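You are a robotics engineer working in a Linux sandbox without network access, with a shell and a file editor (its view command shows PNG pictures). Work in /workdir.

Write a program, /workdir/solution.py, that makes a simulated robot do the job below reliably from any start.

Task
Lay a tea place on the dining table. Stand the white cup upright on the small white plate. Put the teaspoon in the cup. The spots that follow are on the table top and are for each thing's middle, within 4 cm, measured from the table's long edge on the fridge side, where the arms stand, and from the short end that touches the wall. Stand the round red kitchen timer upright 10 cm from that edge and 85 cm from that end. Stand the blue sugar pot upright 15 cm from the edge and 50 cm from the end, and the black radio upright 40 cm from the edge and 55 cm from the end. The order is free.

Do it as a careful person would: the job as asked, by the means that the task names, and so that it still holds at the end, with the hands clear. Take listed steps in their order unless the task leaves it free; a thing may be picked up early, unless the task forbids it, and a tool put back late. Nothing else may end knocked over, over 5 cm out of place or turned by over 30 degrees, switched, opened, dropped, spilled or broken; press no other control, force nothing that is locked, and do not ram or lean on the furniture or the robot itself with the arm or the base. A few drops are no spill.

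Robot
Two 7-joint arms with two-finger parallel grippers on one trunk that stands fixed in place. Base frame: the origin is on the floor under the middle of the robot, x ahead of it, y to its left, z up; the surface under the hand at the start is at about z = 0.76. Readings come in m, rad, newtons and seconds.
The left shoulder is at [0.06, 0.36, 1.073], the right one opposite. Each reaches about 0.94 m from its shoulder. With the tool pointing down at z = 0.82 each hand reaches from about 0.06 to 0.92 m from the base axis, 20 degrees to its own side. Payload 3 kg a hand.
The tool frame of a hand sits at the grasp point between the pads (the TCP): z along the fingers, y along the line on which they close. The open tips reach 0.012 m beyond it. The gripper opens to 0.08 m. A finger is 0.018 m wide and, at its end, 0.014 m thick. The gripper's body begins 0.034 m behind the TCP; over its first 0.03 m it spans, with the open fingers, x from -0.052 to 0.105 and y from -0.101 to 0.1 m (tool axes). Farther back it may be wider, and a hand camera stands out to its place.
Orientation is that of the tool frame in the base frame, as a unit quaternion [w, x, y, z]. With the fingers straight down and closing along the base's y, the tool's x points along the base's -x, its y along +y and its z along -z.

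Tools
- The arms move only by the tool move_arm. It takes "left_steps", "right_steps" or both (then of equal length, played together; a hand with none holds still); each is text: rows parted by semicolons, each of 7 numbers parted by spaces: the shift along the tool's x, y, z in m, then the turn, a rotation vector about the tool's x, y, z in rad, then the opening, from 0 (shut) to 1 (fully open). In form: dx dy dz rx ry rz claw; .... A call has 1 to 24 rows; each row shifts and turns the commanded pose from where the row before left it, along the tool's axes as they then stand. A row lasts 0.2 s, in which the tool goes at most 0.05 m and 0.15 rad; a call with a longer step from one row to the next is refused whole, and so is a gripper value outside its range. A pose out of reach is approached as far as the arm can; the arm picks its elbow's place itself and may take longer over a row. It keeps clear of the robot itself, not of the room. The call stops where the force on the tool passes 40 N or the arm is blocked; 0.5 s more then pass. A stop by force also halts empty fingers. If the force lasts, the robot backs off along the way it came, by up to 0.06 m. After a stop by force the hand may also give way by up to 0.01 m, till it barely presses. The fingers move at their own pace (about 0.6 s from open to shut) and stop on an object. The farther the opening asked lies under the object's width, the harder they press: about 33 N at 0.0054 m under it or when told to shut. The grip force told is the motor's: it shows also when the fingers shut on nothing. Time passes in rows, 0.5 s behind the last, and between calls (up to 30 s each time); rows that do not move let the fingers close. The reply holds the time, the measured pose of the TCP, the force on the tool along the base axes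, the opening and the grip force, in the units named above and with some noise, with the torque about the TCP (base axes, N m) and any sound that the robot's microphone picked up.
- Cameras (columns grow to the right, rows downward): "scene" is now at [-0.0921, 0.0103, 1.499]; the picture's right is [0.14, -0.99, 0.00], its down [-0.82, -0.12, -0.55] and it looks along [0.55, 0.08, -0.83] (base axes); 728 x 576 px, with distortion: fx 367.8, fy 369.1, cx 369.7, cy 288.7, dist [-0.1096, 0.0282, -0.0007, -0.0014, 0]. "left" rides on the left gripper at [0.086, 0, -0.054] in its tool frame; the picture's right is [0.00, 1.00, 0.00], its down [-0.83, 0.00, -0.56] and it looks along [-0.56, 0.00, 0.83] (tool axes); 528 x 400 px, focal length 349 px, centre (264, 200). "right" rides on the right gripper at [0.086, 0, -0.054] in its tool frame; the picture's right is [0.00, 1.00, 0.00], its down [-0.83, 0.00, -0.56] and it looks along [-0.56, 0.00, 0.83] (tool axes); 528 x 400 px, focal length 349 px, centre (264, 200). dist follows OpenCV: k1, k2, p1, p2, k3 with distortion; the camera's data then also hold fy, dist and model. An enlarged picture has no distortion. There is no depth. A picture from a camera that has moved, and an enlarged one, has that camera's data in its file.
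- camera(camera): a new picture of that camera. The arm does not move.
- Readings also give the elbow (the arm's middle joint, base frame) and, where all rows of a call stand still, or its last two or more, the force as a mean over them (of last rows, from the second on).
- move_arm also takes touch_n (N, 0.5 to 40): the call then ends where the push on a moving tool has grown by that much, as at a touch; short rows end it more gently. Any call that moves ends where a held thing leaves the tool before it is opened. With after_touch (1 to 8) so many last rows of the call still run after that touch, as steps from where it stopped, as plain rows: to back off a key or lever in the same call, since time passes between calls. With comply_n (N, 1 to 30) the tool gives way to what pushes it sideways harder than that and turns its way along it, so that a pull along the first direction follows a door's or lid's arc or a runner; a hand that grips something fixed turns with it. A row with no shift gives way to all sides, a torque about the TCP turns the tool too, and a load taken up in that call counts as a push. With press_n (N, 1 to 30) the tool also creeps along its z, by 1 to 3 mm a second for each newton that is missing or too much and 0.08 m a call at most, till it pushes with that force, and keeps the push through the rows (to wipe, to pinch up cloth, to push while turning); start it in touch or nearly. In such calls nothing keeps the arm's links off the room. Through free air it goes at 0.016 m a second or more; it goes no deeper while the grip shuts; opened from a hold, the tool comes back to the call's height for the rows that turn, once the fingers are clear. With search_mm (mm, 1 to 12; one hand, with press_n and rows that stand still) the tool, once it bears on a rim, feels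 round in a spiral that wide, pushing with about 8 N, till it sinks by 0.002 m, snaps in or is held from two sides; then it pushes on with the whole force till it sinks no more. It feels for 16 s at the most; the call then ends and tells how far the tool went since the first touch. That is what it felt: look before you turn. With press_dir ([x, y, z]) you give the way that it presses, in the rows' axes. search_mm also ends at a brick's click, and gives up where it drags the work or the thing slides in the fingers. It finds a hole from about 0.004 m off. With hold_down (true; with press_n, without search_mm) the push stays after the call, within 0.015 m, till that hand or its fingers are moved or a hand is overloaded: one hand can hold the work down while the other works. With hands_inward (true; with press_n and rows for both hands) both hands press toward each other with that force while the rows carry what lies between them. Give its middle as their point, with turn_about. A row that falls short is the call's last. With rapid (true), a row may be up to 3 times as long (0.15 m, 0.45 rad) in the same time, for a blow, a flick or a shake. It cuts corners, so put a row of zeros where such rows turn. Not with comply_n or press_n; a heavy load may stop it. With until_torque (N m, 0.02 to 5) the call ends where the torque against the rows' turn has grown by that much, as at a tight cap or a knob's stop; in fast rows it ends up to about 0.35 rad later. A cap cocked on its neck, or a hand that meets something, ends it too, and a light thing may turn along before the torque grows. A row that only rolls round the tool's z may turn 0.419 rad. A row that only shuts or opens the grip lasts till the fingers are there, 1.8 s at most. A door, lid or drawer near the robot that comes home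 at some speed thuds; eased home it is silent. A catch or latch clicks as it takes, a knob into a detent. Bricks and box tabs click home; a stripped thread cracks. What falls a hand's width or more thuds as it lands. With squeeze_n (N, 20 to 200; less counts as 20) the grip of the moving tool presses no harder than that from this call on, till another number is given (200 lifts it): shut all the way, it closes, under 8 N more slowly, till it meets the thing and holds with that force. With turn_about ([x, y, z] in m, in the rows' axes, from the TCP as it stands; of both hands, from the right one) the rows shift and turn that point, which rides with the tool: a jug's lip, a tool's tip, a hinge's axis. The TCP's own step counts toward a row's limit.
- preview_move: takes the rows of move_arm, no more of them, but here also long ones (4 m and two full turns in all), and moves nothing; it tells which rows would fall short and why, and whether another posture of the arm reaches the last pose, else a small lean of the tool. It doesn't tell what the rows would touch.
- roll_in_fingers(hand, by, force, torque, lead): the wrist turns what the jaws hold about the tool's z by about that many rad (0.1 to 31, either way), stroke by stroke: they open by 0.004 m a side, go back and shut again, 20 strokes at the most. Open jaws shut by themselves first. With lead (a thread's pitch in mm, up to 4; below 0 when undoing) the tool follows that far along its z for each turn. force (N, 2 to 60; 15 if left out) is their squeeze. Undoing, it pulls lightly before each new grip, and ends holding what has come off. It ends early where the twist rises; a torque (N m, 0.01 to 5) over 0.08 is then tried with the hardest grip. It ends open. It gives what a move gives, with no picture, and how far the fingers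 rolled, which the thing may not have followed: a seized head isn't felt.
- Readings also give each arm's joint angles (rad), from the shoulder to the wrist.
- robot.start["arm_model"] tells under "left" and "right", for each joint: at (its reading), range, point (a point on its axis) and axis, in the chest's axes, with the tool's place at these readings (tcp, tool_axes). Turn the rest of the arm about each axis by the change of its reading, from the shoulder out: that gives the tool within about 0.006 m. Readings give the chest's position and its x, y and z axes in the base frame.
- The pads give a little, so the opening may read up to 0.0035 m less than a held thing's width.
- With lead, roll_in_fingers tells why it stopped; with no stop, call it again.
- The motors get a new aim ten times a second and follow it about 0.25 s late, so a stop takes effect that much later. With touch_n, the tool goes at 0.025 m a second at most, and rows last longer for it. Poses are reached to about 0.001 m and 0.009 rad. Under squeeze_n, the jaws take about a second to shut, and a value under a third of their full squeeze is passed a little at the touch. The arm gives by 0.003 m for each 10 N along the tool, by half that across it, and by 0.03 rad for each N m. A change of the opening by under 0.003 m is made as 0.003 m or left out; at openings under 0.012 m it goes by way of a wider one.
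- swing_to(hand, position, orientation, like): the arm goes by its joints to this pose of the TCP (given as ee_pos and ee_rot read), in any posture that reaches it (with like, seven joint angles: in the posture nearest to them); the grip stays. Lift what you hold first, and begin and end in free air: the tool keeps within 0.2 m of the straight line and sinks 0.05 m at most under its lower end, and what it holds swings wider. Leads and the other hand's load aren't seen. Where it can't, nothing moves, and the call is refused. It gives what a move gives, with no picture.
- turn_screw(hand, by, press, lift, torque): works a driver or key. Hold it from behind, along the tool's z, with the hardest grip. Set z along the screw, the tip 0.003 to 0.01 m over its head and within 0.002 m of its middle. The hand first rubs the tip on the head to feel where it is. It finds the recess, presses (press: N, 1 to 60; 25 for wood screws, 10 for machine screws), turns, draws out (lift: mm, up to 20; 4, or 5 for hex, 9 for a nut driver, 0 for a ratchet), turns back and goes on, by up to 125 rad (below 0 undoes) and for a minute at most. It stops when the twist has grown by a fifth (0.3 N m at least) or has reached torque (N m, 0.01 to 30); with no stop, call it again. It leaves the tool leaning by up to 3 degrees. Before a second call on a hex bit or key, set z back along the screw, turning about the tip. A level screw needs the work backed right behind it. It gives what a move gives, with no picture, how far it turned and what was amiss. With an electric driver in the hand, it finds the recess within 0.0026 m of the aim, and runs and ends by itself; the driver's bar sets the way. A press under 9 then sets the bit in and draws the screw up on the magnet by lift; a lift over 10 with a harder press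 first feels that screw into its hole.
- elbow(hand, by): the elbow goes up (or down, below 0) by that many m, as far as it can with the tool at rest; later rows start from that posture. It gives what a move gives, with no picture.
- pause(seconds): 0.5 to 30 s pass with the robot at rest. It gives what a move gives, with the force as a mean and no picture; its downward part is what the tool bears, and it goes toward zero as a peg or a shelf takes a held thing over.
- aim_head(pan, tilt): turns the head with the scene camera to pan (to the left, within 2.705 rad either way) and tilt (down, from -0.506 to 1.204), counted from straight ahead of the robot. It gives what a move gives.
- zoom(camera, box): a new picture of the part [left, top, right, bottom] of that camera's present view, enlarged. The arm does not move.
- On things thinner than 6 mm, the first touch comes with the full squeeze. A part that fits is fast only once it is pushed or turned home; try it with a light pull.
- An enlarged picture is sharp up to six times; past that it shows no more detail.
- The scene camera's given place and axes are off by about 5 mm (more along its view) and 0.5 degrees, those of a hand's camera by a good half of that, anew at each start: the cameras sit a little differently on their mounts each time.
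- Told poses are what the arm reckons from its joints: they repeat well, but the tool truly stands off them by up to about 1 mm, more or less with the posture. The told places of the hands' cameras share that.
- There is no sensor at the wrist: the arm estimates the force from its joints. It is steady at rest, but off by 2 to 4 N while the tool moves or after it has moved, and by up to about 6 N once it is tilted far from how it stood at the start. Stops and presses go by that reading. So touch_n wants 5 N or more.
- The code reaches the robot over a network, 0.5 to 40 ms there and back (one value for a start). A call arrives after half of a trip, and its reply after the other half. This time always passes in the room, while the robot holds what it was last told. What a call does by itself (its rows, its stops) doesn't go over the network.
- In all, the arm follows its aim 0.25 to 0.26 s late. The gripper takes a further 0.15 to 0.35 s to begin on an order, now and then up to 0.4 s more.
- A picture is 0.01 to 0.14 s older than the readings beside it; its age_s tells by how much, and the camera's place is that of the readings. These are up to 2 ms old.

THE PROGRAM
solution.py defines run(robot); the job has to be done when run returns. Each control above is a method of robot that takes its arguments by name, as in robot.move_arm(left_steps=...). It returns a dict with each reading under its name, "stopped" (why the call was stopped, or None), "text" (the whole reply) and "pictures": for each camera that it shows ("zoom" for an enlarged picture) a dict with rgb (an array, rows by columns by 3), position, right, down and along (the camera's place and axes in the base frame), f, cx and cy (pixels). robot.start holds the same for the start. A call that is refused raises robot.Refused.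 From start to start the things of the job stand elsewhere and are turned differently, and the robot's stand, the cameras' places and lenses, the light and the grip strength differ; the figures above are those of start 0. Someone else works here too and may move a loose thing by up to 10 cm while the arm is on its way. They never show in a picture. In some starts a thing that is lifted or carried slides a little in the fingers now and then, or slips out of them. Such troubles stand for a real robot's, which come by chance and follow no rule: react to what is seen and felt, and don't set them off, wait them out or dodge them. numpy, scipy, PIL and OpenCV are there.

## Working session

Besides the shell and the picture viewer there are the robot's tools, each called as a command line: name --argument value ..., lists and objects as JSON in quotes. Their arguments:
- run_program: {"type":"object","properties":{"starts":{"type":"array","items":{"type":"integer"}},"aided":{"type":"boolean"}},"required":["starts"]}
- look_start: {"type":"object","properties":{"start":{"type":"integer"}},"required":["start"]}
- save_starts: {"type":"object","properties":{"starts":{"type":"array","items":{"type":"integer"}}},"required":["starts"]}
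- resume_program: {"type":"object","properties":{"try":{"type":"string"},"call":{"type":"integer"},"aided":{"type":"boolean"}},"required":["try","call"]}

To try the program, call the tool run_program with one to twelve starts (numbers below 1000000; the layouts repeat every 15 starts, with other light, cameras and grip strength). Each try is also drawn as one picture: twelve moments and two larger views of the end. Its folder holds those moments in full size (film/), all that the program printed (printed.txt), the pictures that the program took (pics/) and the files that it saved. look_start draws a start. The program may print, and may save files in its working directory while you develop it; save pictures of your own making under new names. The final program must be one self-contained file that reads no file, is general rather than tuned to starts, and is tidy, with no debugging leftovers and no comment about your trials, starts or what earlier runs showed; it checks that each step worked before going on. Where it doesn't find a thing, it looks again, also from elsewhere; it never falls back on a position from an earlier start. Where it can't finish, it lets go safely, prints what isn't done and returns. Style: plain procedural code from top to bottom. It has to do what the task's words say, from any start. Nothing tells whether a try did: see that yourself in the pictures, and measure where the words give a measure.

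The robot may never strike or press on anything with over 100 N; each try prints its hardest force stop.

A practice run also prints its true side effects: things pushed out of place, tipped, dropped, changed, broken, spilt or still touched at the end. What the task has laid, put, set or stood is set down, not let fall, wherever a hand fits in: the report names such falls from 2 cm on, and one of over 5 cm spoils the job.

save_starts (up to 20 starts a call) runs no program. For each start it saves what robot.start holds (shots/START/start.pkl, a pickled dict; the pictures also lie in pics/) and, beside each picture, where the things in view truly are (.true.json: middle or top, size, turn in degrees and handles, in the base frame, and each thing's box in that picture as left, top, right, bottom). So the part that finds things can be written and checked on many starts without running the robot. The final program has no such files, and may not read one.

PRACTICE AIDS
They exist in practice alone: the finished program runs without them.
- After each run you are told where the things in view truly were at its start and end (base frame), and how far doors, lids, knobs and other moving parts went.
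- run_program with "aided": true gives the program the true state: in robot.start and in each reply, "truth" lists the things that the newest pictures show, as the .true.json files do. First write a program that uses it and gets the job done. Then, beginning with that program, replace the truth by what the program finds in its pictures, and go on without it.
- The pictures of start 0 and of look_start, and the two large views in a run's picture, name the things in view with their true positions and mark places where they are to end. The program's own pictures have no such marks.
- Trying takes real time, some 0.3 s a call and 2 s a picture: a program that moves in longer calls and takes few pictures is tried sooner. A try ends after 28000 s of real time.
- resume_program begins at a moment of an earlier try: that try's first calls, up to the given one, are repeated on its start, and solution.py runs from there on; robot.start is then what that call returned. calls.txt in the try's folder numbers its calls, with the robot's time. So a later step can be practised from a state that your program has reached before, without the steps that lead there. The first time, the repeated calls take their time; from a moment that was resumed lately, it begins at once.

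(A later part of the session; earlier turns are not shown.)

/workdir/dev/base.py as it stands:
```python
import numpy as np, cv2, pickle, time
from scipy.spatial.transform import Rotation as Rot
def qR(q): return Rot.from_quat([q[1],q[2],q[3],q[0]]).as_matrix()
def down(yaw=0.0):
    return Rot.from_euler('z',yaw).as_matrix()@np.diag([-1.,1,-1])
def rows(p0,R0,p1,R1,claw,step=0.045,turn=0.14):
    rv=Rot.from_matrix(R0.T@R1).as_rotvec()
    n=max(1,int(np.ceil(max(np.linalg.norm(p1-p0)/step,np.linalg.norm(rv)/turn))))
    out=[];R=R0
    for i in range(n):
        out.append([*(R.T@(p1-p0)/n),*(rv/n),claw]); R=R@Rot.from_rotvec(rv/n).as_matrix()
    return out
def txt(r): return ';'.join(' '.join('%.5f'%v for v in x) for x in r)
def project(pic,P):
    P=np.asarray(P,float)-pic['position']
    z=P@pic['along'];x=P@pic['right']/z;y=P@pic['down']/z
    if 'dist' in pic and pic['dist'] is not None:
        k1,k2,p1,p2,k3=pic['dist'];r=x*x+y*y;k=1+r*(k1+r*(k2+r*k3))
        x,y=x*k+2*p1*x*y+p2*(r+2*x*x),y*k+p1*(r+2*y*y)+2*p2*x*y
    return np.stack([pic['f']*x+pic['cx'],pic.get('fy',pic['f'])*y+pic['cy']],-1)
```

run_program --starts '[1]' --aided true

```text
start 1: the program ran to its end; ended at 12 s after 18 calls; force stops 0; side effects: none; picture: runs/003_start1/film.png
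truly, at the start (base frame, m): tea cup middle [0.437, -0.385, 0.795], turned -113.0 degrees; dessert plate middle [0.426, -0.052, 0.772], turned -10.0 degrees; teaspoon middle [0.715, 0.317, 0.764], turned -15.0 degrees; kitchen timer middle [0.65, 0.23, 0.777], turned 90.0 degrees; dining table top [0.715, -0.255, 0.76], turned 90.0 degrees; sugar pot middle [0.453, 0.237, 0.803], turned -9.0 degrees; radio middle [0.733, -0.207, 0.856], turned -100.0 degrees; dial middle [0.65, 0.23, 0.808], turned to 0.0 degrees (shut 0.0, open 355.0); recipe file middle [0.5, 0.47, 0.915], turned 98.0 degrees; radio tuning knob middle [0.665, -0.295, 0.816], turned to 0.0 degrees (shut 0.0, open 270.0); radio volume knob middle [0.673, -0.249, 0.816], turned to 0.0 degrees (shut 0.0, open 270.0)
truly, at the end (base frame, m): tea cup middle [0.437, -0.385, 0.795], turned -113.0 degrees; dessert plate middle [0.426, -0.052, 0.772], turned -10.0 degrees; teaspoon middle [0.715, 0.317, 0.764], turned -15.0 degrees; kitchen timer middle [0.65, 0.23, 0.777], turned 90.0 degrees; dining table top [0.715, -0.255, 0.76], turned 90.0 degrees; sugar pot middle [0.453, 0.237, 0.803], turned -9.0 degrees; radio middle [0.733, -0.207, 0.856], turned -100.0 degrees; radio volume knob middle [0.673, -0.249, 0.816], turned to 0.0 degrees (shut 0.0, open 270.0); radio tuning knob middle [0.665, -0.295, 0.816], turned to 0.0 degrees (shut 0.0, open 270.0); recipe file middle [0.5, 0.47, 0.915], turned 98.0 degrees
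truly, parts that move: dial turns from 0 (shut) to 355 (open) degrees: 0 at the start, 0 to 0 on the way, 0 at the end; radio tuning knob turns from 0 (shut) to 270 (open) degrees: 0 at the start, 0 to 0 on the way, 0 at the end; radio volume knob turns from 0 (shut) to 270 (open) degrees: 0 at the start, 0 to 0 on the way, 0 at the end
ngles: [0.08, -0.52, -0.058, 2.124, -0.031, 1.532, 0.03]
left_elbow: [-0.025, 0.3721, 1.3881]
right_ee_pos: [0.6197, -0.2506, 1.1509]
right_ee_rot: [0.0, 0.0, 1.0, 0.0]
right_force: [0.1, -1.5, -0.5]
right_torque: [0.06, 0.12, 0.01]
right_finger_gap: 0.08
right_grasp_force: 0.0
right_joint angles: [0.115, 0.024, 0.079, 1.831, -0.002, 1.286, 0.194]
right_elbow: [0.1489, -0.343, 1.3871]
right joints allow a turn about the tool's z of: [1.745, -3.84]
chest position: [0.0002, 0.0001, 1.0731]
chest axes: [[1.0, 0.0, -0.0001], [0.0, 1.0, 0.0], [0.0001, 0.0, 1.0]]
head pan, tilt: [0.08, 0.799]
dt 2.3886425495147705 []
clock: 10.6
left_ee_pos: [0.4504, 0.3595, 1.2503]
left_ee_rot: [0.002, 0.001, 1.0, 0.002]
left_force: [-0.6, 0.5, -0.9]
left_torque: [0.01, -0.29, 0.02]
left_finger_gap: 0.08
left_grasp_force: 0.1
left_joint angles: [0.08, -0.52, -0.058, 2.124, -0.031, 1.532, 0.03]
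left_elbow: [-0.025, 0.3721, 1.3881]
right_ee_pos: [0.6603, -0.2303, 1.0499]
right_ee_rot: [0.149, 0.0, 0.989, -0.001]
right_force: [-2.4, -1.8, 0.5]
right_torque: [0.07, -0.18, 0.05]
right_finger_gap: 0.08
right_grasp_force: 0.1
right_joint angles: [0.136, 0.091, 0.089, 2.105, -0.124, 0.658, 0.309]
right_elbow: [0.1681, -0.3381, 1.3801]
right joints allow a turn about the tool's z of: [1.745, -4.014]
chest position: [0.0001, 0.0001, 1.0731]
chest axes: [[1.0, 0.0, 0.0], [0.0, 1.0, 0.0], [0.0, 0.0, 1.0]]
head pan, tilt: [0.08, 0.799]
{'position': array([ 0.563 , -0.23  ,  1.0761]), 'right': array([ 3.0e-04,  1.0e+00, -2.4e-03]), 'down': array([0.6239, 0.0017, 0.7815]), 'along': array([ 0.7815, -0.0017, -0.6239]), 'f': 558.2, 'cx': 286.4, 'cy': 240.0, 'age_s': 0.043, 'rgb': (400, 528, 3)}
clock: 11.7
left_ee_pos: [0.4504, 0.3595, 1.2503]
left_ee_rot: [0.002, 0.001, 1.0, 0.002]
left_force: [-0.7, 0.6, -0.9]
left_mean force: [-0.62, 0.56, -0.85]
left_torque: [0.01, -0.3, 0.02]
left_finger_gap: 0.08
left_grasp_force: 0.0
left_joint angles: [0.08, -0.52, -0.058, 2.124, -0.031, 1.532, 0.03]
left_elbow: [-0.025, 0.3721, 1.3881]
right_ee_pos: [0.6603, -0.2303, 1.0499]
right_ee_rot: [0.149, 0.0, 0.989, -0.001]
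right_force: [-2.3, -1.7, 0.5]
right_mean force: [-2.43, -1.72, 0.39]
right_torque: [0.05, -0.17, 0.04]
right_finger_gap: 0.08
right_grasp_force: 0.0
right_joint angles: [0.136, 0.091, 0.089, 2.105, -0.124, 0.66, 0.309]
right_elbow: [0.1681, -0.3381, 1.3801]
chest position: [0.0001, 0.0001, 1.0731]
chest axes: [[1.0, 0.0, 0.0], [0.0, 1.0, 0.0], [0.0, 0.0, 1.0]]
head pan, tilt: [0.08, 0.799]
```

```bash
cd /workdir; ls -R runs/003_start1; cat runs/003_start1/calls.txt | cut -c1-200; grep -v -E "^(left_|right_|chest|head)" runs/003_start1/printed.txt | cut -c1-900; python3 - <<'E'
import pickle,numpy as np,glob
from PIL import Image
L=pickle.load(open(glob.glob('/workdir/runs/003_start1/**/log.pkl',recursive=True)[0],'rb'))
ks=['tea cup','dessert plate','teaspoon','kitchen timer','sugar pot','radio']
im=Image.new('RGB',(728*3,576*2))
for i,k in enumerate(ks): im.paste(Image.fromarray(L[k]['rgb']),((i%3)*728,(i//3)*576))
im.save('/workdir/pics/z.png')
im=Image.new('RGB',(728*2,576+400))
im.paste(Image.fromarray(L['scene']['rgb']),(0,0));im.paste(Image.fromarray(L['wide']['rgb']),(728,0));im.paste(Image.fromarray(L['r1']['rgb']),(0,576));im.paste(Image.fromarray(L['rz']['rgb']),(728,576))
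im.save('/workdir/pics/z2.png')
E
```

```text
runs/003_start1:
calls.txt
film
film.png
log.pkl
pics
printed.txt
solution.py

runs/003_start1/film:
00_0s.png
01_0s.png
02_6s.png
03_6s.png
04_6s.png
05_6s.png
06_6s.png
07_12s.png
08_12s.png
09_12s.png
10_12s.png
11_12s.png

runs/003_start1/pics:
000_left.json
000_left.png
000_right.json
000_right.png
000_scene.json
000_scene.png
006_scene.json
006_scene.png
007_zoom.json
007_zoom.png
008_zoom.json
008_zoom.png
009_zoom.json
009_zoom.png
010_zoom.json
010_zoom.png
011_zoom.json
011_zoom.png
012_zoom.json
012_zoom.png
013_zoom.json
013_zoom.png
017_right.json
017_right.png
018_zoom.json
018_zoom.png
1 1.2 s move_arm
2 2.8 s move_arm
3 4.7 s move_arm
4 5.7 s aim_head
5 5.8 s camera
6 5.8 s zoom
7 5.8 s zoom
8 5.9 s zoom
9 5.9 s zoom
10 6.0 s zoom
11 6.0 s zoom
12 6.0 s zoom
13 6.1 s preview_move
14 8.8 s move_arm
15 10.6 s move_arm
16 10.7 s camera
17 10.7 s zoom
18 11.7 s pause
['Refused', 'start']
dt 1.511336326599121 []
clock: 1.2
left joints allow a turn about the tool's z of: [3.84, -1.745]
dt 1.9022748470306396 []
clock: 2.8
left joints allow a turn about the tool's z of: [4.887, -3.316]
dt 2.6809446811676025 []
clock: 4.7
right joints allow a turn about the tool's z of: [2.443, -4.538]
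dict_keys(['stopped', 'text', 'clock', 'left_ee_pos', 'left_ee_rot', 'left_force', 'left_torque', 'left_finger_gap', 'left_grasp_force', 'left_joint angles', 'left_elbow', 'right_ee_pos', 'right_ee_rot', 'right_force', 'right_torque', 'right_finger_gap', 'right_grasp_force', 'right_joint angles', 'right_elbow', "right joints allow a turn about the tool's z of", 'chest position', 'chest axes', 'head pan, tilt', 'truth', 'pictures'])
clock: 5.7
taken ['scene']
5.42 times; it has an f, cx and cy of its own
{'position': array([-0.0811,  0.0067,  1.5134]), 'right': array([ 0.0798, -0.9968,  0.    ]), 'down': array([-0.7144, -0.0572, -0.6974]), 'along': array([ 0.6951,  0.0556, -0.7167]), 'f': 2006.8, 'cx': -661.0, 'cy': -78.6, 'age_s': 0.027, 'rgb': (575, 728, 3)}
5.65 times; it has an f, cx and cy of its own
{'position': array([-0.0811,  0.0067,  1.5134]), 'right': array([ 0.0798, -0.9968,  0.    ]), 'down': array([-0.7144, -0.0572, -0.6974]), 'along': array([ 0.6951,  0.0556, -0.7167]), 'f': 2089.3, 'cx': 125.9, 'cy': -92.1, 'age_s': 0.024, 'rgb': (575, 728, 3)}
5.68 times; it has an f, cx and cy of its own
{'position': array([-0.0811,  0.0067,  1.5134]), 'right': array([ 0.0798, -0.9968,  0.    ]), 'down': array([-0.7144, -0.0572, -0.6974]), 'along': array([ 0.6951,  0.0556, -0.7167]), 'f': 2100.6, 'cx': 839.5, 'cy': 412.0, 'age_s': 0.041, 'rgb': (575, 728, 3)}
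5.71 times; it has an f, cx and cy of its own
{'position': array([-0.0811,  0.0067,  1.5134]), 'right': array([ 0.0798, -0.9968,  0.    ]), 'down': array([-0.7144, -0.0572, -0.6974]), 'along': array([ 0.6951,  0.0556, -0.7167]), 'f': 2111.9, 'cx': 702.1, 'cy': 331.7, 'age_s': 0.047, 'rgb': (575, 728, 3)}
5.66 times; it has an f, cx and cy of its own
{'position': array([-0.0811,  0.0067,  1.5134]), 'right': array([ 0.0798, -0.9968,  0.    ]), 'down': array([-0.7144, -0.0572, -0.6974]), 'along': array([ 0.6951,  0.0556, -0.7167]), 'f': 2094.9, 'cx': 810.4, 'cy': 49.3, 'age_s': 0.044, 'rgb': (575, 728, 3)}
3.99 times; it has an f, cx and cy of its own
{'position': array([-0.0811,  0.0067,  1.5134]), 'right': array([ 0.0798, -0.9968,  0.    ]), 'down': array([-0.7144, -0.0572, -0.6974]), 'along': array([ 0.6951,  0.0556, -0.7167]), 'f': 1476.9, 'cx': -44.4, 'cy': 454.8, 'age_s': 0.038, 'rgb': (575, 728, 3)}
{'position': array([-0.0811,  0.0067,  1.5134]), 'right': array([ 0.0798, -0.9968,  0.    ]), 'down': array([-0.7144, -0.0572, -0.6974]), 'along': array([ 0.6951,  0.0556, -0.7167]), 'f': 645.5, 'cx': 400.9, 'cy': 293.7, 'age_s': 0.034, 'rgb': (575, 728, 3)}
{'stopped': None, 'text': 'right hand would fall short: row 1 (row 1: the arm is stretched; short by 0.136 m and 0.0 rad; no clear posture reaches the last pose from here)', 'right hand would fall short': 'row 1 (row 1: the arm is stretched; short by 0.136 m and 0.0 rad; no clear posture reaches the last pose from here)', 'truth': [{'name': 'tea cup', 'centre': [0.437, -0.385, 0.795], 'size': [0.103, 0.064, 0.07], 'yaw': -113.0, 'tilt': 0, 'foot_top_z': [0.76, 0.83], 'handles': [[0.419, -0.426, 0.8]]}, {'name': 'dessert plate', 'centre': [0.426, -0.052, 0.772], 'size': [0.15, 0.15, 0.024], 'yaw': -10.0, 'tilt': 0, 'foot_top_z':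 [0.76, 0.784]}, {'name': 'teaspoon', 'centre': [0.715, 0.317, 0.764], 'size': [0.141, 0.029, 0.007], 'yaw': -15.0, 'tilt': 0, 'foot_top_z': [0.76, 0.767]}, {'name': 'kitchen timer', 'centre': [0.65, 0.23, 0.777], 'size': [0.062, 0.062, 0.034], 'yaw': 90.0, 'tilt':
dt 4.337709903717041 []
clock: 8.8
right joints allow a turn about the tool's z of: [1.745, -3.84]
dt 2.3886425495147705 []
clock: 10.6
right joints allow a turn about the tool's z of: [1.745, -4.014]
{'position': array([ 0.563 , -0.23  ,  1.0761]), 'right': array([ 3.0e-04,  1.0e+00, -2.4e-03]), 'down': array([0.6239, 0.0017, 0.7815]), 'along': array([ 0.7815, -0.0017, -0.6239]), 'f': 558.2, 'cx': 286.4, 'cy': 240.0, 'age_s': 0.043, 'rgb': (400, 528, 3)}
clock: 11.7
```

View /workdir/pics/z.png

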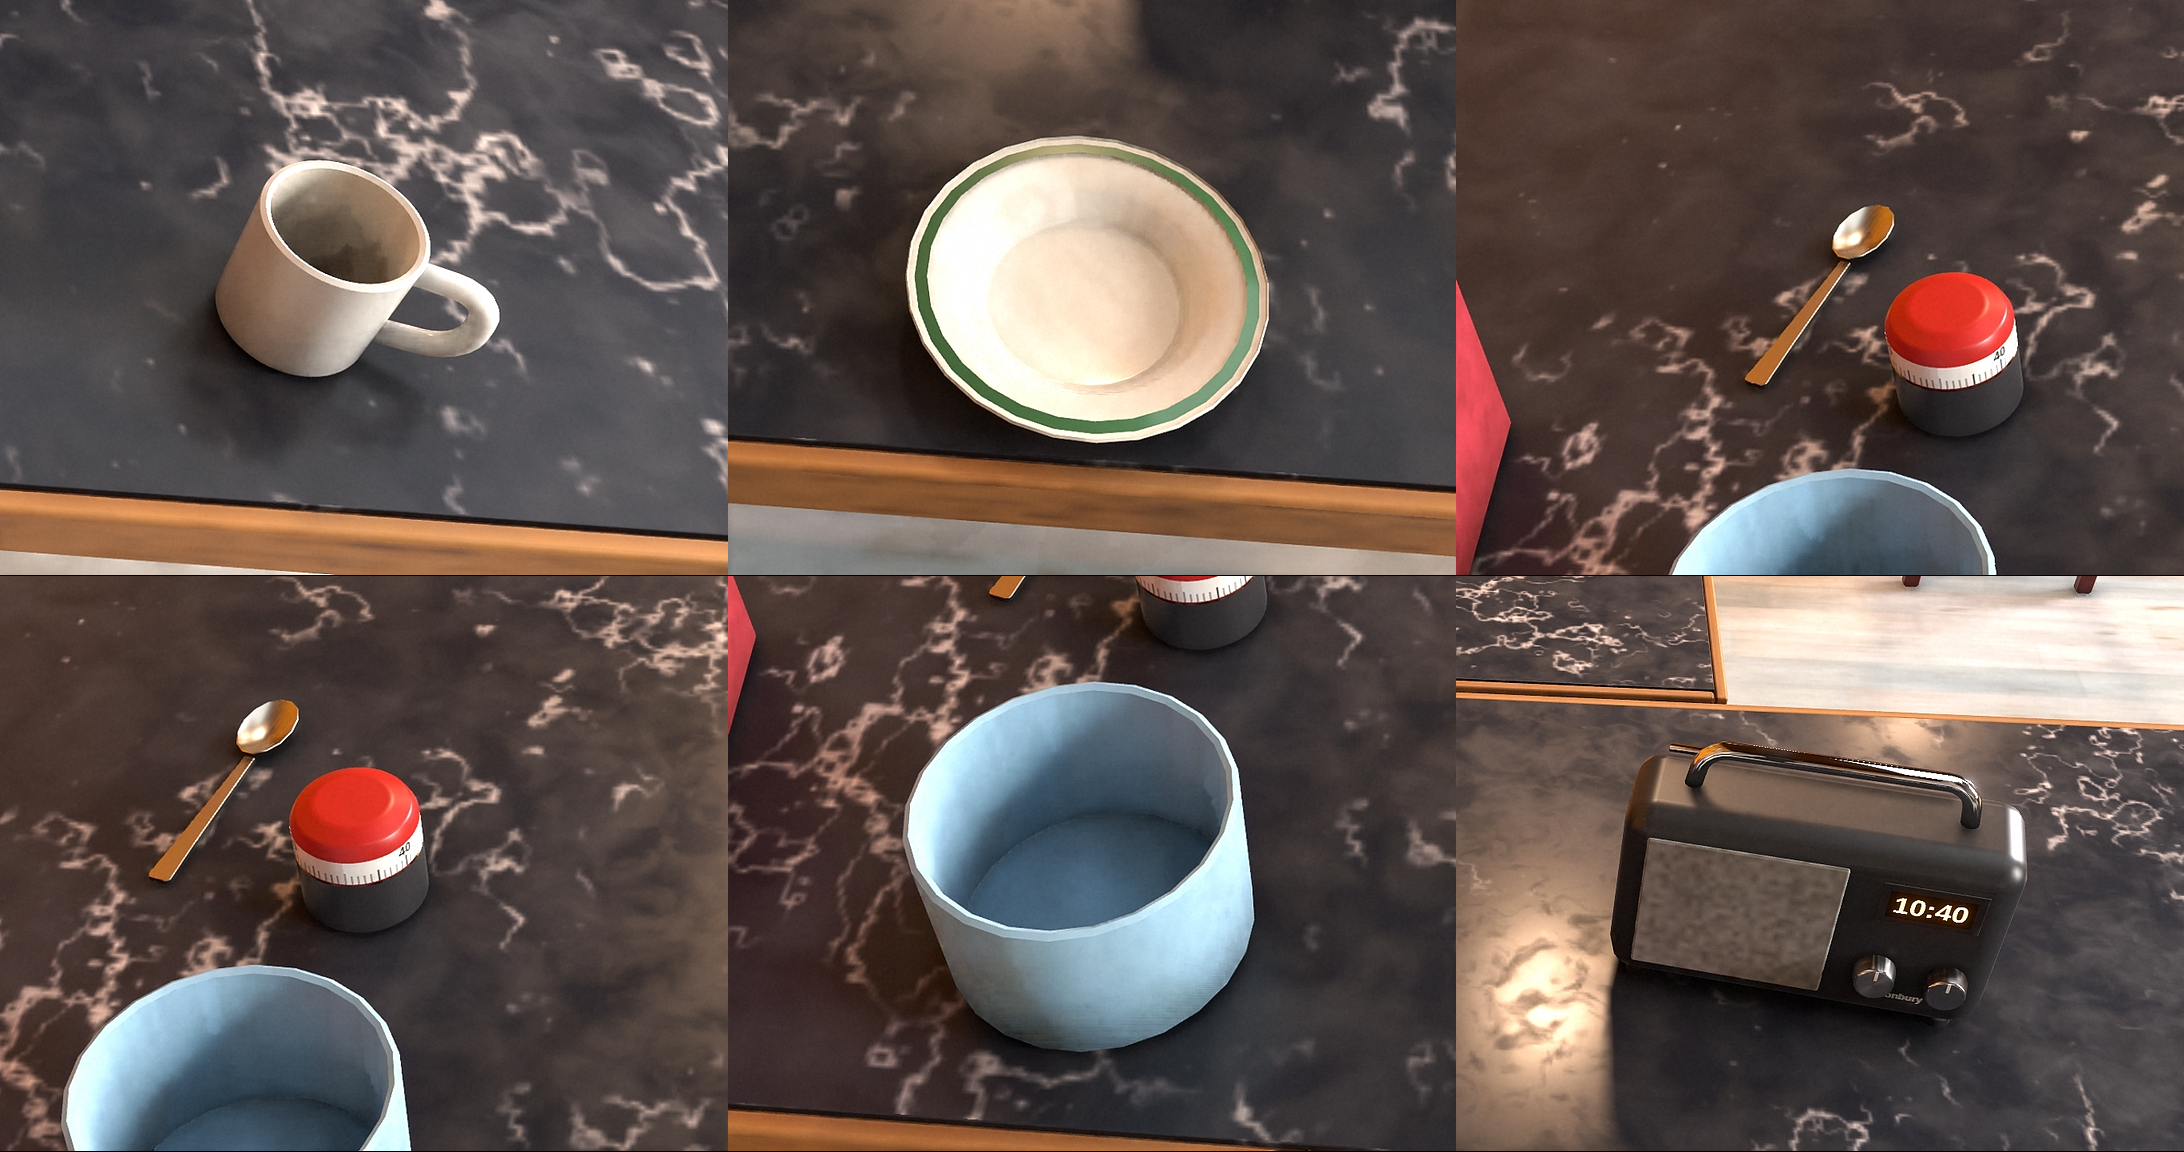

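View /workdir/pics/z2.png

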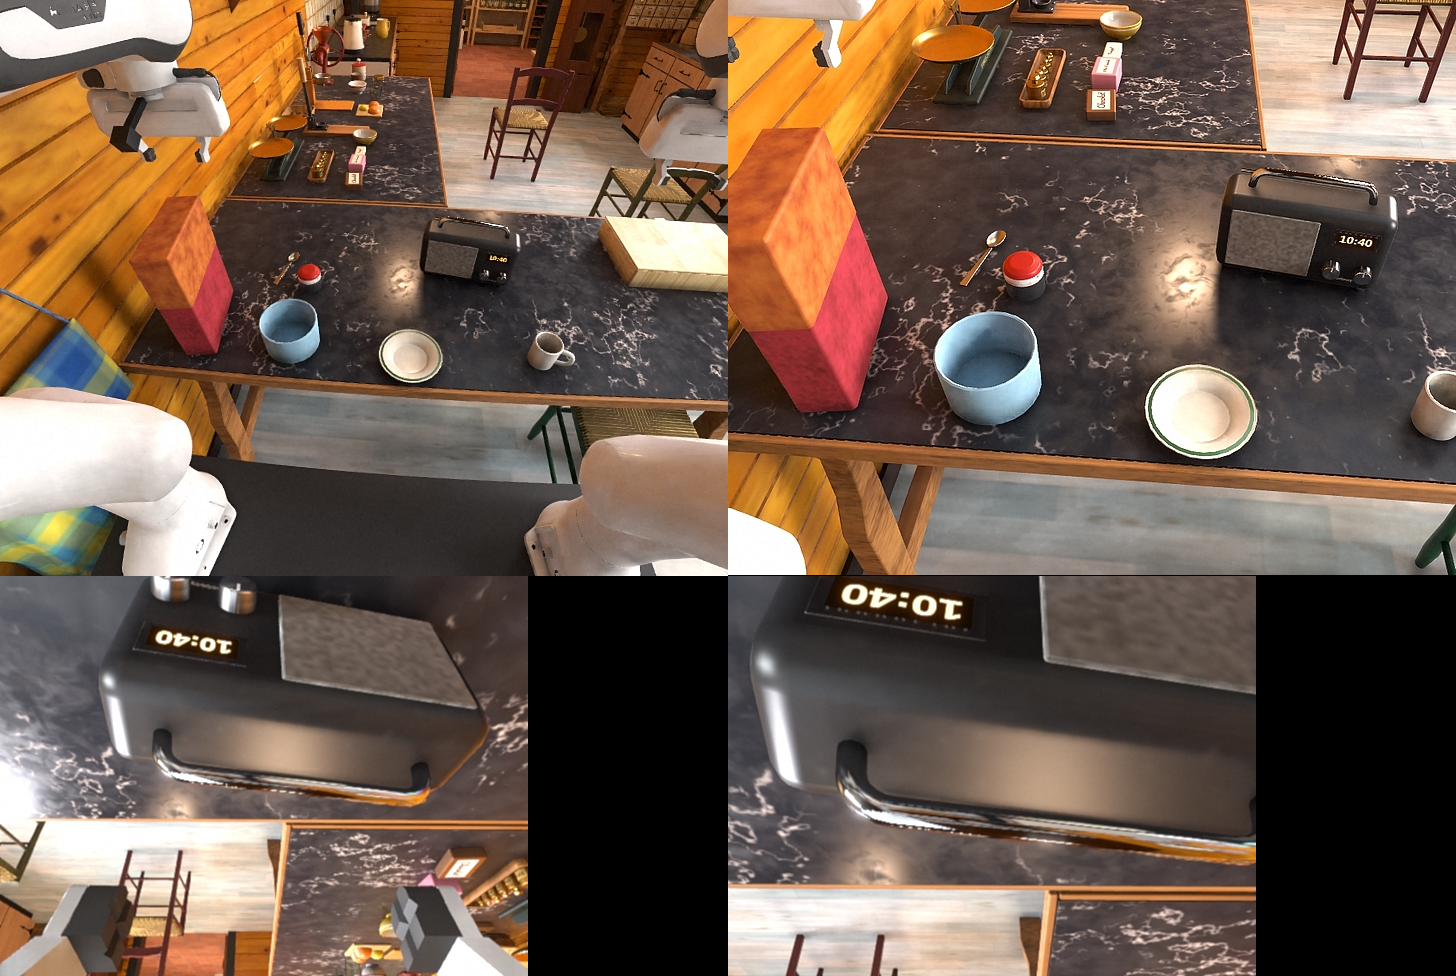

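View /workdir/runs/003_start1/film.png

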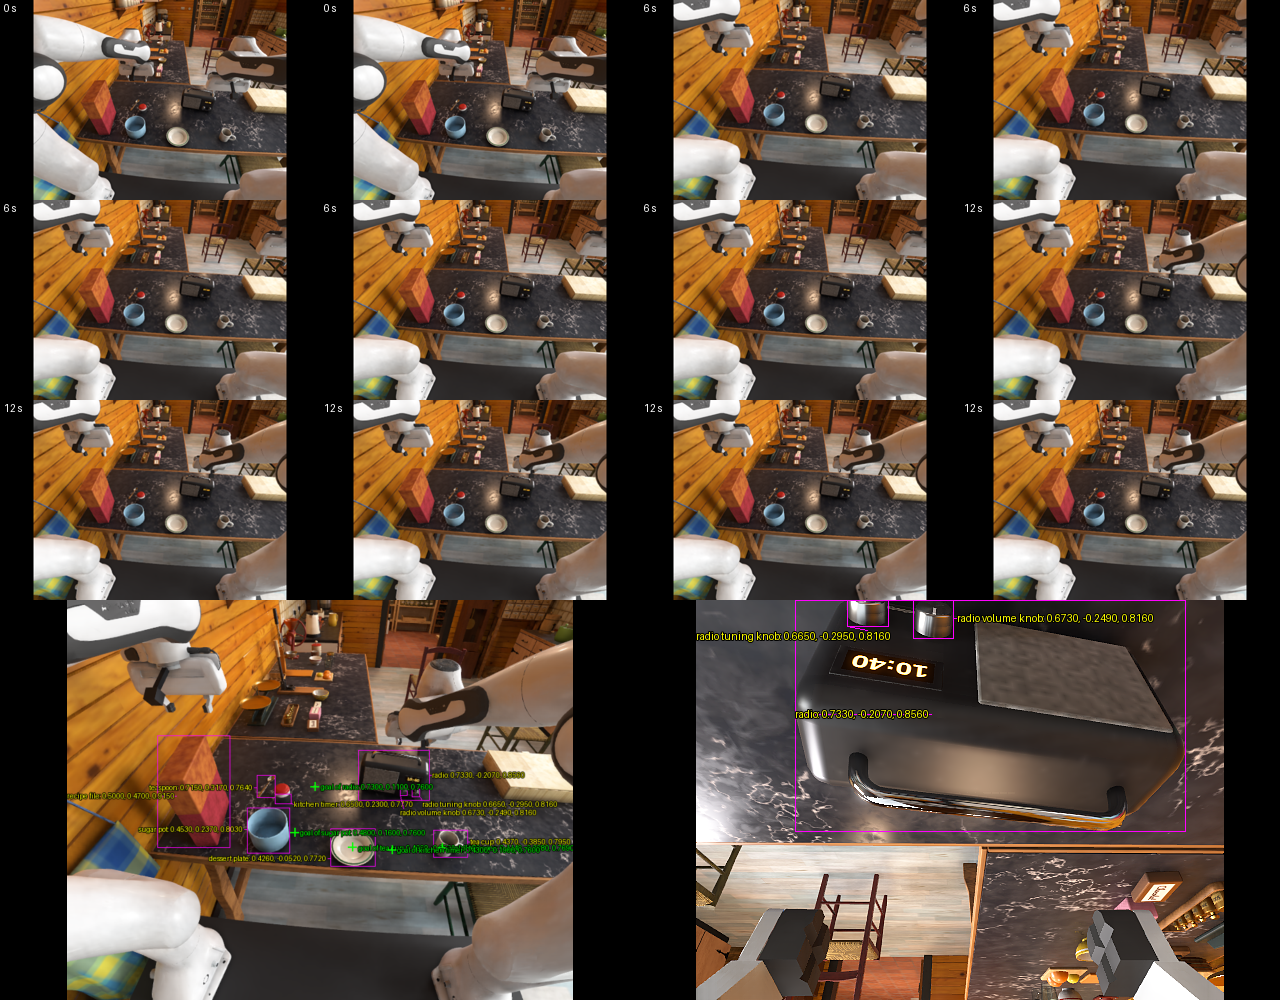

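```bash
cd /workdir; cat dev/base.py > solution.py; cat >> solution.py <<'E'
def ry(a): return Rot.from_rotvec([0,a,0]).as_matrix()
def run(robot):
    s=robot.start
    T={t['name']:t for t in s['truth']}
    log={}
    claw={'left':1,'right':1}
    cmd={h:(np.array(s[h+'_ee_pos']),qR(s[h+'_ee_rot'])) for h in claw}
    def show(h,tag):
        print(tag,'t',s['clock'],s[h+'_ee_pos'],'F',s[h+'_force'],'T',s[h+'_torque'],'gap',s[h+'_finger_gap'],s[h+'_grasp_force'],'q',s[h+'_joint angles'],'STOP' if s['stopped'] else '',s['stopped'] or '',[ (k,v) for k,v in s.items() if not k.startswith(('left_','right_','chest','head','left j','right j')) and k not in('text','clock','stopped','truth','pictures')])
    def go(h,p,R,c=None,tag='',step=0.045,**kw):
        nonlocal s
        if c is not None: claw[h]=c
        r=rows(*cmd[h],np.array(p),R,claw[h],step=step)
        for i in range(0,len(r),24):
            s=robot.move_arm(**{h+'_steps':txt(r[i:i+24])},**kw)
        cmd[h]=(np.array(p),R) if not s['stopped'] else (np.array(s[h+'_ee_pos']),qR(s[h+'_ee_rot']))
        show(h,tag)
    def grip(h,c,**kw): go(h,*cmd[h],c,'grip',**kw)
    def snap(tag,P,sz=55,h=None):
        u,v=project(pic,P)
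        r=robot.zoom(camera='scene',box=[int(max(u-sz,0)),int(max(v-sz,0)),int(min(u+sz,728)),int(min(v+sz,576))]);log[tag]=r['pictures']['zoom']
        if h: r=robot.camera(camera=h);log[tag+'_h']=r['pictures'][h]
        print('   ',[(t['name'],t['centre'],t.get('yaw'),t.get('tilt'),t.get('now')) for t in r['truth'] if 'centre' in t and np.linalg.norm(np.array(t['centre'])-P)<0.15])
    up=np.array([0,0,1.])
    def park(h):
        go(h,[*cmd[h][0][:2],1.15],cmd[h][1]);go(h,[0.45,0.36 if h=='left' else -0.45,1.25],down(),1)
    park('left');park('right')
    robot.aim_head(pan=0.08,tilt=0.8)
    pic=robot.camera(camera='scene')['pictures']['scene']
    def pp(h,name,p,R,op,q,lift):
        p=np.array(p);q=np.array(q)
        print('---',name)
        go(h,[*p[:2],1.15],R,op);go(h,p+up*0.08,R);snap(name+'0',p,h=h);go(h,p,R,tag='at',step=0.02)
        grip(h,0);snap(name+'1',p,h=h)
        go(h,p+up*lift,R,tag='lift',step=0.02);snap(name+'2',p,h=h)
        go(h,q+up*lift,R,tag='carry',step=0.03);go(h,q+up*0.01,R,step=0.02);snap(name+'3',q,h=h)
        go(h,q-up*0.008,R,tag='touch',step=0.003,touch_n=6);print(s['text'])
        grip(h,op);go(h,q+up*0.1,R);snap(name+'4',q,h=h)
        park(h)
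    c=np.array(T['tea cup']['centre']);y=np.radians(T['tea cup']['yaw']);c=c-0.0195*np.array([np.cos(y),np.sin(y),0])
    pl=T['dessert plate']['centre']
    pp('right','cup',[*c[:2],0.808],down(y+np.pi),1,[*pl[:2],0.815],0.04)
    c=T['sugar pot']['centre']
    pp('left','pot',[c[0]+0.065,c[1],0.825],down(-np.pi/2),0.5,[0.48+0.065,0.16,0.825],0.03)
    c=T['kitchen timer']['centre']
    pp('left','timer',[*c[:2],0.792],down(0),1,[0.43,-0.19,0.792],0.12)
    c=T['radio']['centre'];y=np.radians(T['radio']['yaw'])
    pp('right','radio',[*c[:2],0.944],down(y+np.pi),0.6,[0.70,0.05,0.944],0.03)
    print('--- spoon')
    h='left';c=np.array(T['teaspoon']['centre']);y=np.radians(T['teaspoon']['yaw']);d=np.array([np.cos(y),np.sin(y),0])
    th=np.radians(33);R=down(y-np.pi)@ry(th);print(R)
    p=c-0.04*d;p[2]=0.76+0.012*np.cos(th)+0.009*np.sin(th)+0.0005
    go(h,[*p[:2],1.15],down(y+1.5-np.pi),0.4);go(h,[*p[:2],1.1],R,0.4);go(h,p+up*0.08,R);snap('sp0',p,h=h);go(h,p+up*0.01,R,step=0.02);go(h,p-up*0.006,R,tag='touch',step=0.003,touch_n=6)
    go(h,cmd[h][0]+up*0.001,R,tag='up')
    grip(h,0);snap('sp1',p,h=h);go(h,p+up*0.05,R,tag='lift',step=0.02);snap('sp2',p,h=h)
    go(h,p+up*0.25,R);go(h,p+up*0.25,down(-1.5))
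    az=-0.8;ph=np.radians(20);R2=down(az)@ry(-(np.pi/2-th-ph));dd=R2@R.T@d;print(dd)
    tip=np.array([pl[0],pl[1],0.777])+0.012*np.array([np.cos(az),np.sin(az),0]);q=tip-0.1105*dd-R2@R.T@up*(0.763-p[2])
    go(h,q+up*0.14,R2);snap('sp3',q+up*0.05,h=h);go(h,q-dd*0.08,R2);go(h,q-dd*0.02,R2,step=0.02);go(h,q+dd*0.01,R2,step=0.003,touch_n=5,tag='touch');snap('sp4',q-up*0.03,h=h)
    grip(h,0.4);go(h,cmd[h][0]-R2[:,2]*0.08,R2);park(h);snap('sp5',q-up*0.03)
    pickle.dump(log,open('log.pkl','wb'))
E
cat > dev/mont.py <<'E'
import pickle,sys,numpy as np,cv2
def mont(ims,out,cols=4,w=480):
    h=int(w*0.78);n=len(ims);M=np.zeros((h*((n+cols-1)//cols),w*cols,3),np.uint8)
    for i,(k,im) in enumerate(ims):
        if im.ndim==2: im=np.dstack([im]*3)
        s=min(w/im.shape[1],h/im.shape[0]);a=cv2.resize(im,None,fx=s,fy=s,interpolation=cv2.INTER_AREA)[:h,:w].copy()
        cv2.putText(a,str(k),(4,16),0,0.55,(255,255,0),1)
        M[(i//cols)*h:(i//cols)*h+a.shape[0],(i%cols)*w:(i%cols)*w+a.shape[1]]=a
    cv2.imwrite(out,M[...,::-1])
if __name__=='__main__':
    L=pickle.load(open(sys.argv[1],'rb'));ks=sys.argv[3:]
    mont([(k,L[k]['rgb']) for k in ks],sys.argv[2])
E
```

```text
(no output)
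```

run_program --starts '[1]' --aided true

```text
start 1: the program ran to its end; ended at 131 s after 123 calls; force stops 0; side effects: kitchen timer was let fall 5 cm into its place; picture: runs/004_start1/film.png
truly, at the start (base frame, m): tea cup middle [0.437, -0.385, 0.795], turned -113.0 degrees; dessert plate middle [0.426, -0.052, 0.772], turned -10.0 degrees; teaspoon middle [0.715, 0.317, 0.764], turned -15.0 degrees; kitchen timer middle [0.65, 0.23, 0.777], turned 90.0 degrees; dining table top [0.715, -0.255, 0.76], turned 90.0 degrees; sugar pot middle [0.453, 0.237, 0.803], turned -9.0 degrees; radio middle [0.733, -0.207, 0.856], turned -100.0 degrees; dial middle [0.65, 0.23, 0.808], turned to 0.0 degrees (shut 0.0, open 355.0); recipe file middle [0.5, 0.47, 0.915], turned 98.0 degrees; radio tuning knob middle [0.665, -0.295, 0.816], turned to 0.0 degrees (shut 0.0, open 270.0); radio volume knob middle [0.673, -0.249, 0.816], turned to 0.0 degrees (shut 0.0, open 270.0)
truly, at the end (base frame, m): tea cup middle [0.419, -0.069, 0.8], turned -113.0 degrees; dessert plate middle [0.426, -0.052, 0.772], turned -10.0 degrees; teaspoon middle [0.715, 0.317, 0.764], turned -15.0 degrees; kitchen timer middle [0.65, 0.214, 0.777], turned 90.0 degrees; dining table top [0.715, -0.255, 0.76], turned 90.0 degrees; sugar pot middle [0.414, 0.195, 0.803], turned -9.0 degrees; radio middle [0.701, 0.05, 0.856], turned -100.0 degrees; recipe file middle [0.5, 0.47, 0.915], turned 98.0 degrees
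truly, parts that move: dial turns from 0 (shut) to 355 (open) degrees: 0 at the start, 0 to 0 on the way, 0 at the end; radio tuning knob turns from 0 (shut) to 270 (open) degrees: 0 at the start, 0 to 0 on the way, 0 at the end; radio volume knob turns from 0 (shut) to 270 (open) degrees: 0 at the start, 0 to 0 on the way, 0 at the end
3, 0.698, 0.204, 2.225, -0.199, -0.321, -3.29]   []
grip t 108.9 [0.6745, 0.3262, 0.7848] F [0.2, -0.2, 0.9] T [-0.04, -0.13, 0.27] gap 0.0 25.9 q [-0.199, 0.696, 0.194, 2.225, -0.194, -0.321, -3.29]   []
    [('teaspoon', [0.715, 0.317, 0.764], -15.0, 0, None), ('kitchen timer', [0.65, 0.214, 0.777], 90.0, 0, None), ('dial', [0.65, 0.214, 0.808], None, None, 0.0)]
lift t 110.1 [0.6766, 0.3269, 0.8256] F [0.8, 0.0, 0.5] T [0.0, -0.02, 0.13] gap 0.0 25.3 q [-0.243, 0.588, 0.232, 2.264, -0.227, -0.25, -3.255]   []
    [('teaspoon', [0.715, 0.317, 0.764], -15.0, 0, None), ('kitchen timer', [0.65, 0.214, 0.777], 90.0, 0, None), ('dial', [0.65, 0.214, 0.808], None, None, 0.0)]
 t 111.7 [0.6767, 0.3267, 1.0259] F [-0.7, -1.6, 0.0] T [0.18, -0.17, 0.3] gap 0.0 25.9 q [-0.934, 0.166, 0.984, 2.3, 0.002, 0.19, -3.403]   []
 t 115.4 [0.6766, 0.3262, 1.0256] F [-0.6, -0.6, -1.6] T [0.1, -0.18, 0.01] gap 0.0 26.0 q [-0.433, 0.286, 0.531, 1.857, -0.166, 1.045, -1.339]   []
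[-0.23828773  0.24535023 -0.93969262]
 t 118.5 [0.4513, -0.0802, 1.0249] F [-0.8, -0.5, 1.2] T [0.06, -0.08, 0.2] gap 0.0 25.9 q [-0.063, 0.044, 0.853, 2.426, -0.408, 0.047, 0.379]   []
    [('tea cup', [0.419, -0.069, 0.8], -113.0, 1, None)]
 t 119.7 [0.471, -0.0994, 0.9596] F [-0.1, -0.8, 0.0] T [-0.08, -0.35, 0.24] gap 0.0 25.8 q [0.342, 0.283, 0.365, 2.231, -1.19, 0.017, 1.044]   []
 t 120.8 [0.4565, -0.0845, 0.9035] F [0.0, -2.2, 1.1] T [0.14, -0.06, 0.27] gap 0.0 26.1 q [0.457, 0.382, 0.234, 2.126, -1.918, -0.007, 1.763]   []
touch t 123.3 [0.4492, -0.0765, 0.8755] F [-1.0, -0.6, 1.2] T [0.0, -0.26, 0.25] gap 0.0 25.8 q [0.18, 0.469, 0.532, 2.147, -2.073, 0.119, 1.827]   []
    [('tea cup', [0.419, -0.069, 0.8], -113.0, 1, None), ('dessert plate', [0.426, -0.052, 0.772], -10.0, 0, None)]
grip t 124.5 [0.4493, -0.0764, 0.8755] F [-1.0, -0.6, 1.1] T [-0.03, -0.25, 0.24] gap 0.0319 0.0 q [0.182, 0.469, 0.532, 2.147, -2.073, 0.119, 1.827]   []
 t 125.5 [0.4158, -0.0421, 0.9396] F [-0.2, -1.8, 0.6] T [-0.04, -0.31, 0.12] gap 0.0319 0.1 q [0.162, 0.182, 0.506, 2.342, -1.883, -0.014, 1.717]   []
 t 128.1 [0.4161, -0.0433, 1.1499] F [0.2, -1.9, 0.4] T [0.17, -0.2, 0.19] gap 0.0319 0.0 q [0.688, -0.337, 0.162, 2.466, 0.059, 0.368, 0.009]   []
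 t 130.6 [0.4489, 0.3594, 1.2517] F [0.7, -1.6, -0.6] T [0.33, -0.17, 0.1] gap 0.0796 0.1 q [0.246, -0.529, -0.178, 2.119, -0.091, 1.546, 0.093]   []
    [('tea cup', [0.419, -0.069, 0.8], -113.0, 1, None), ('dessert plate', [0.426, -0.052, 0.772], -10.0, 0, None)]
```

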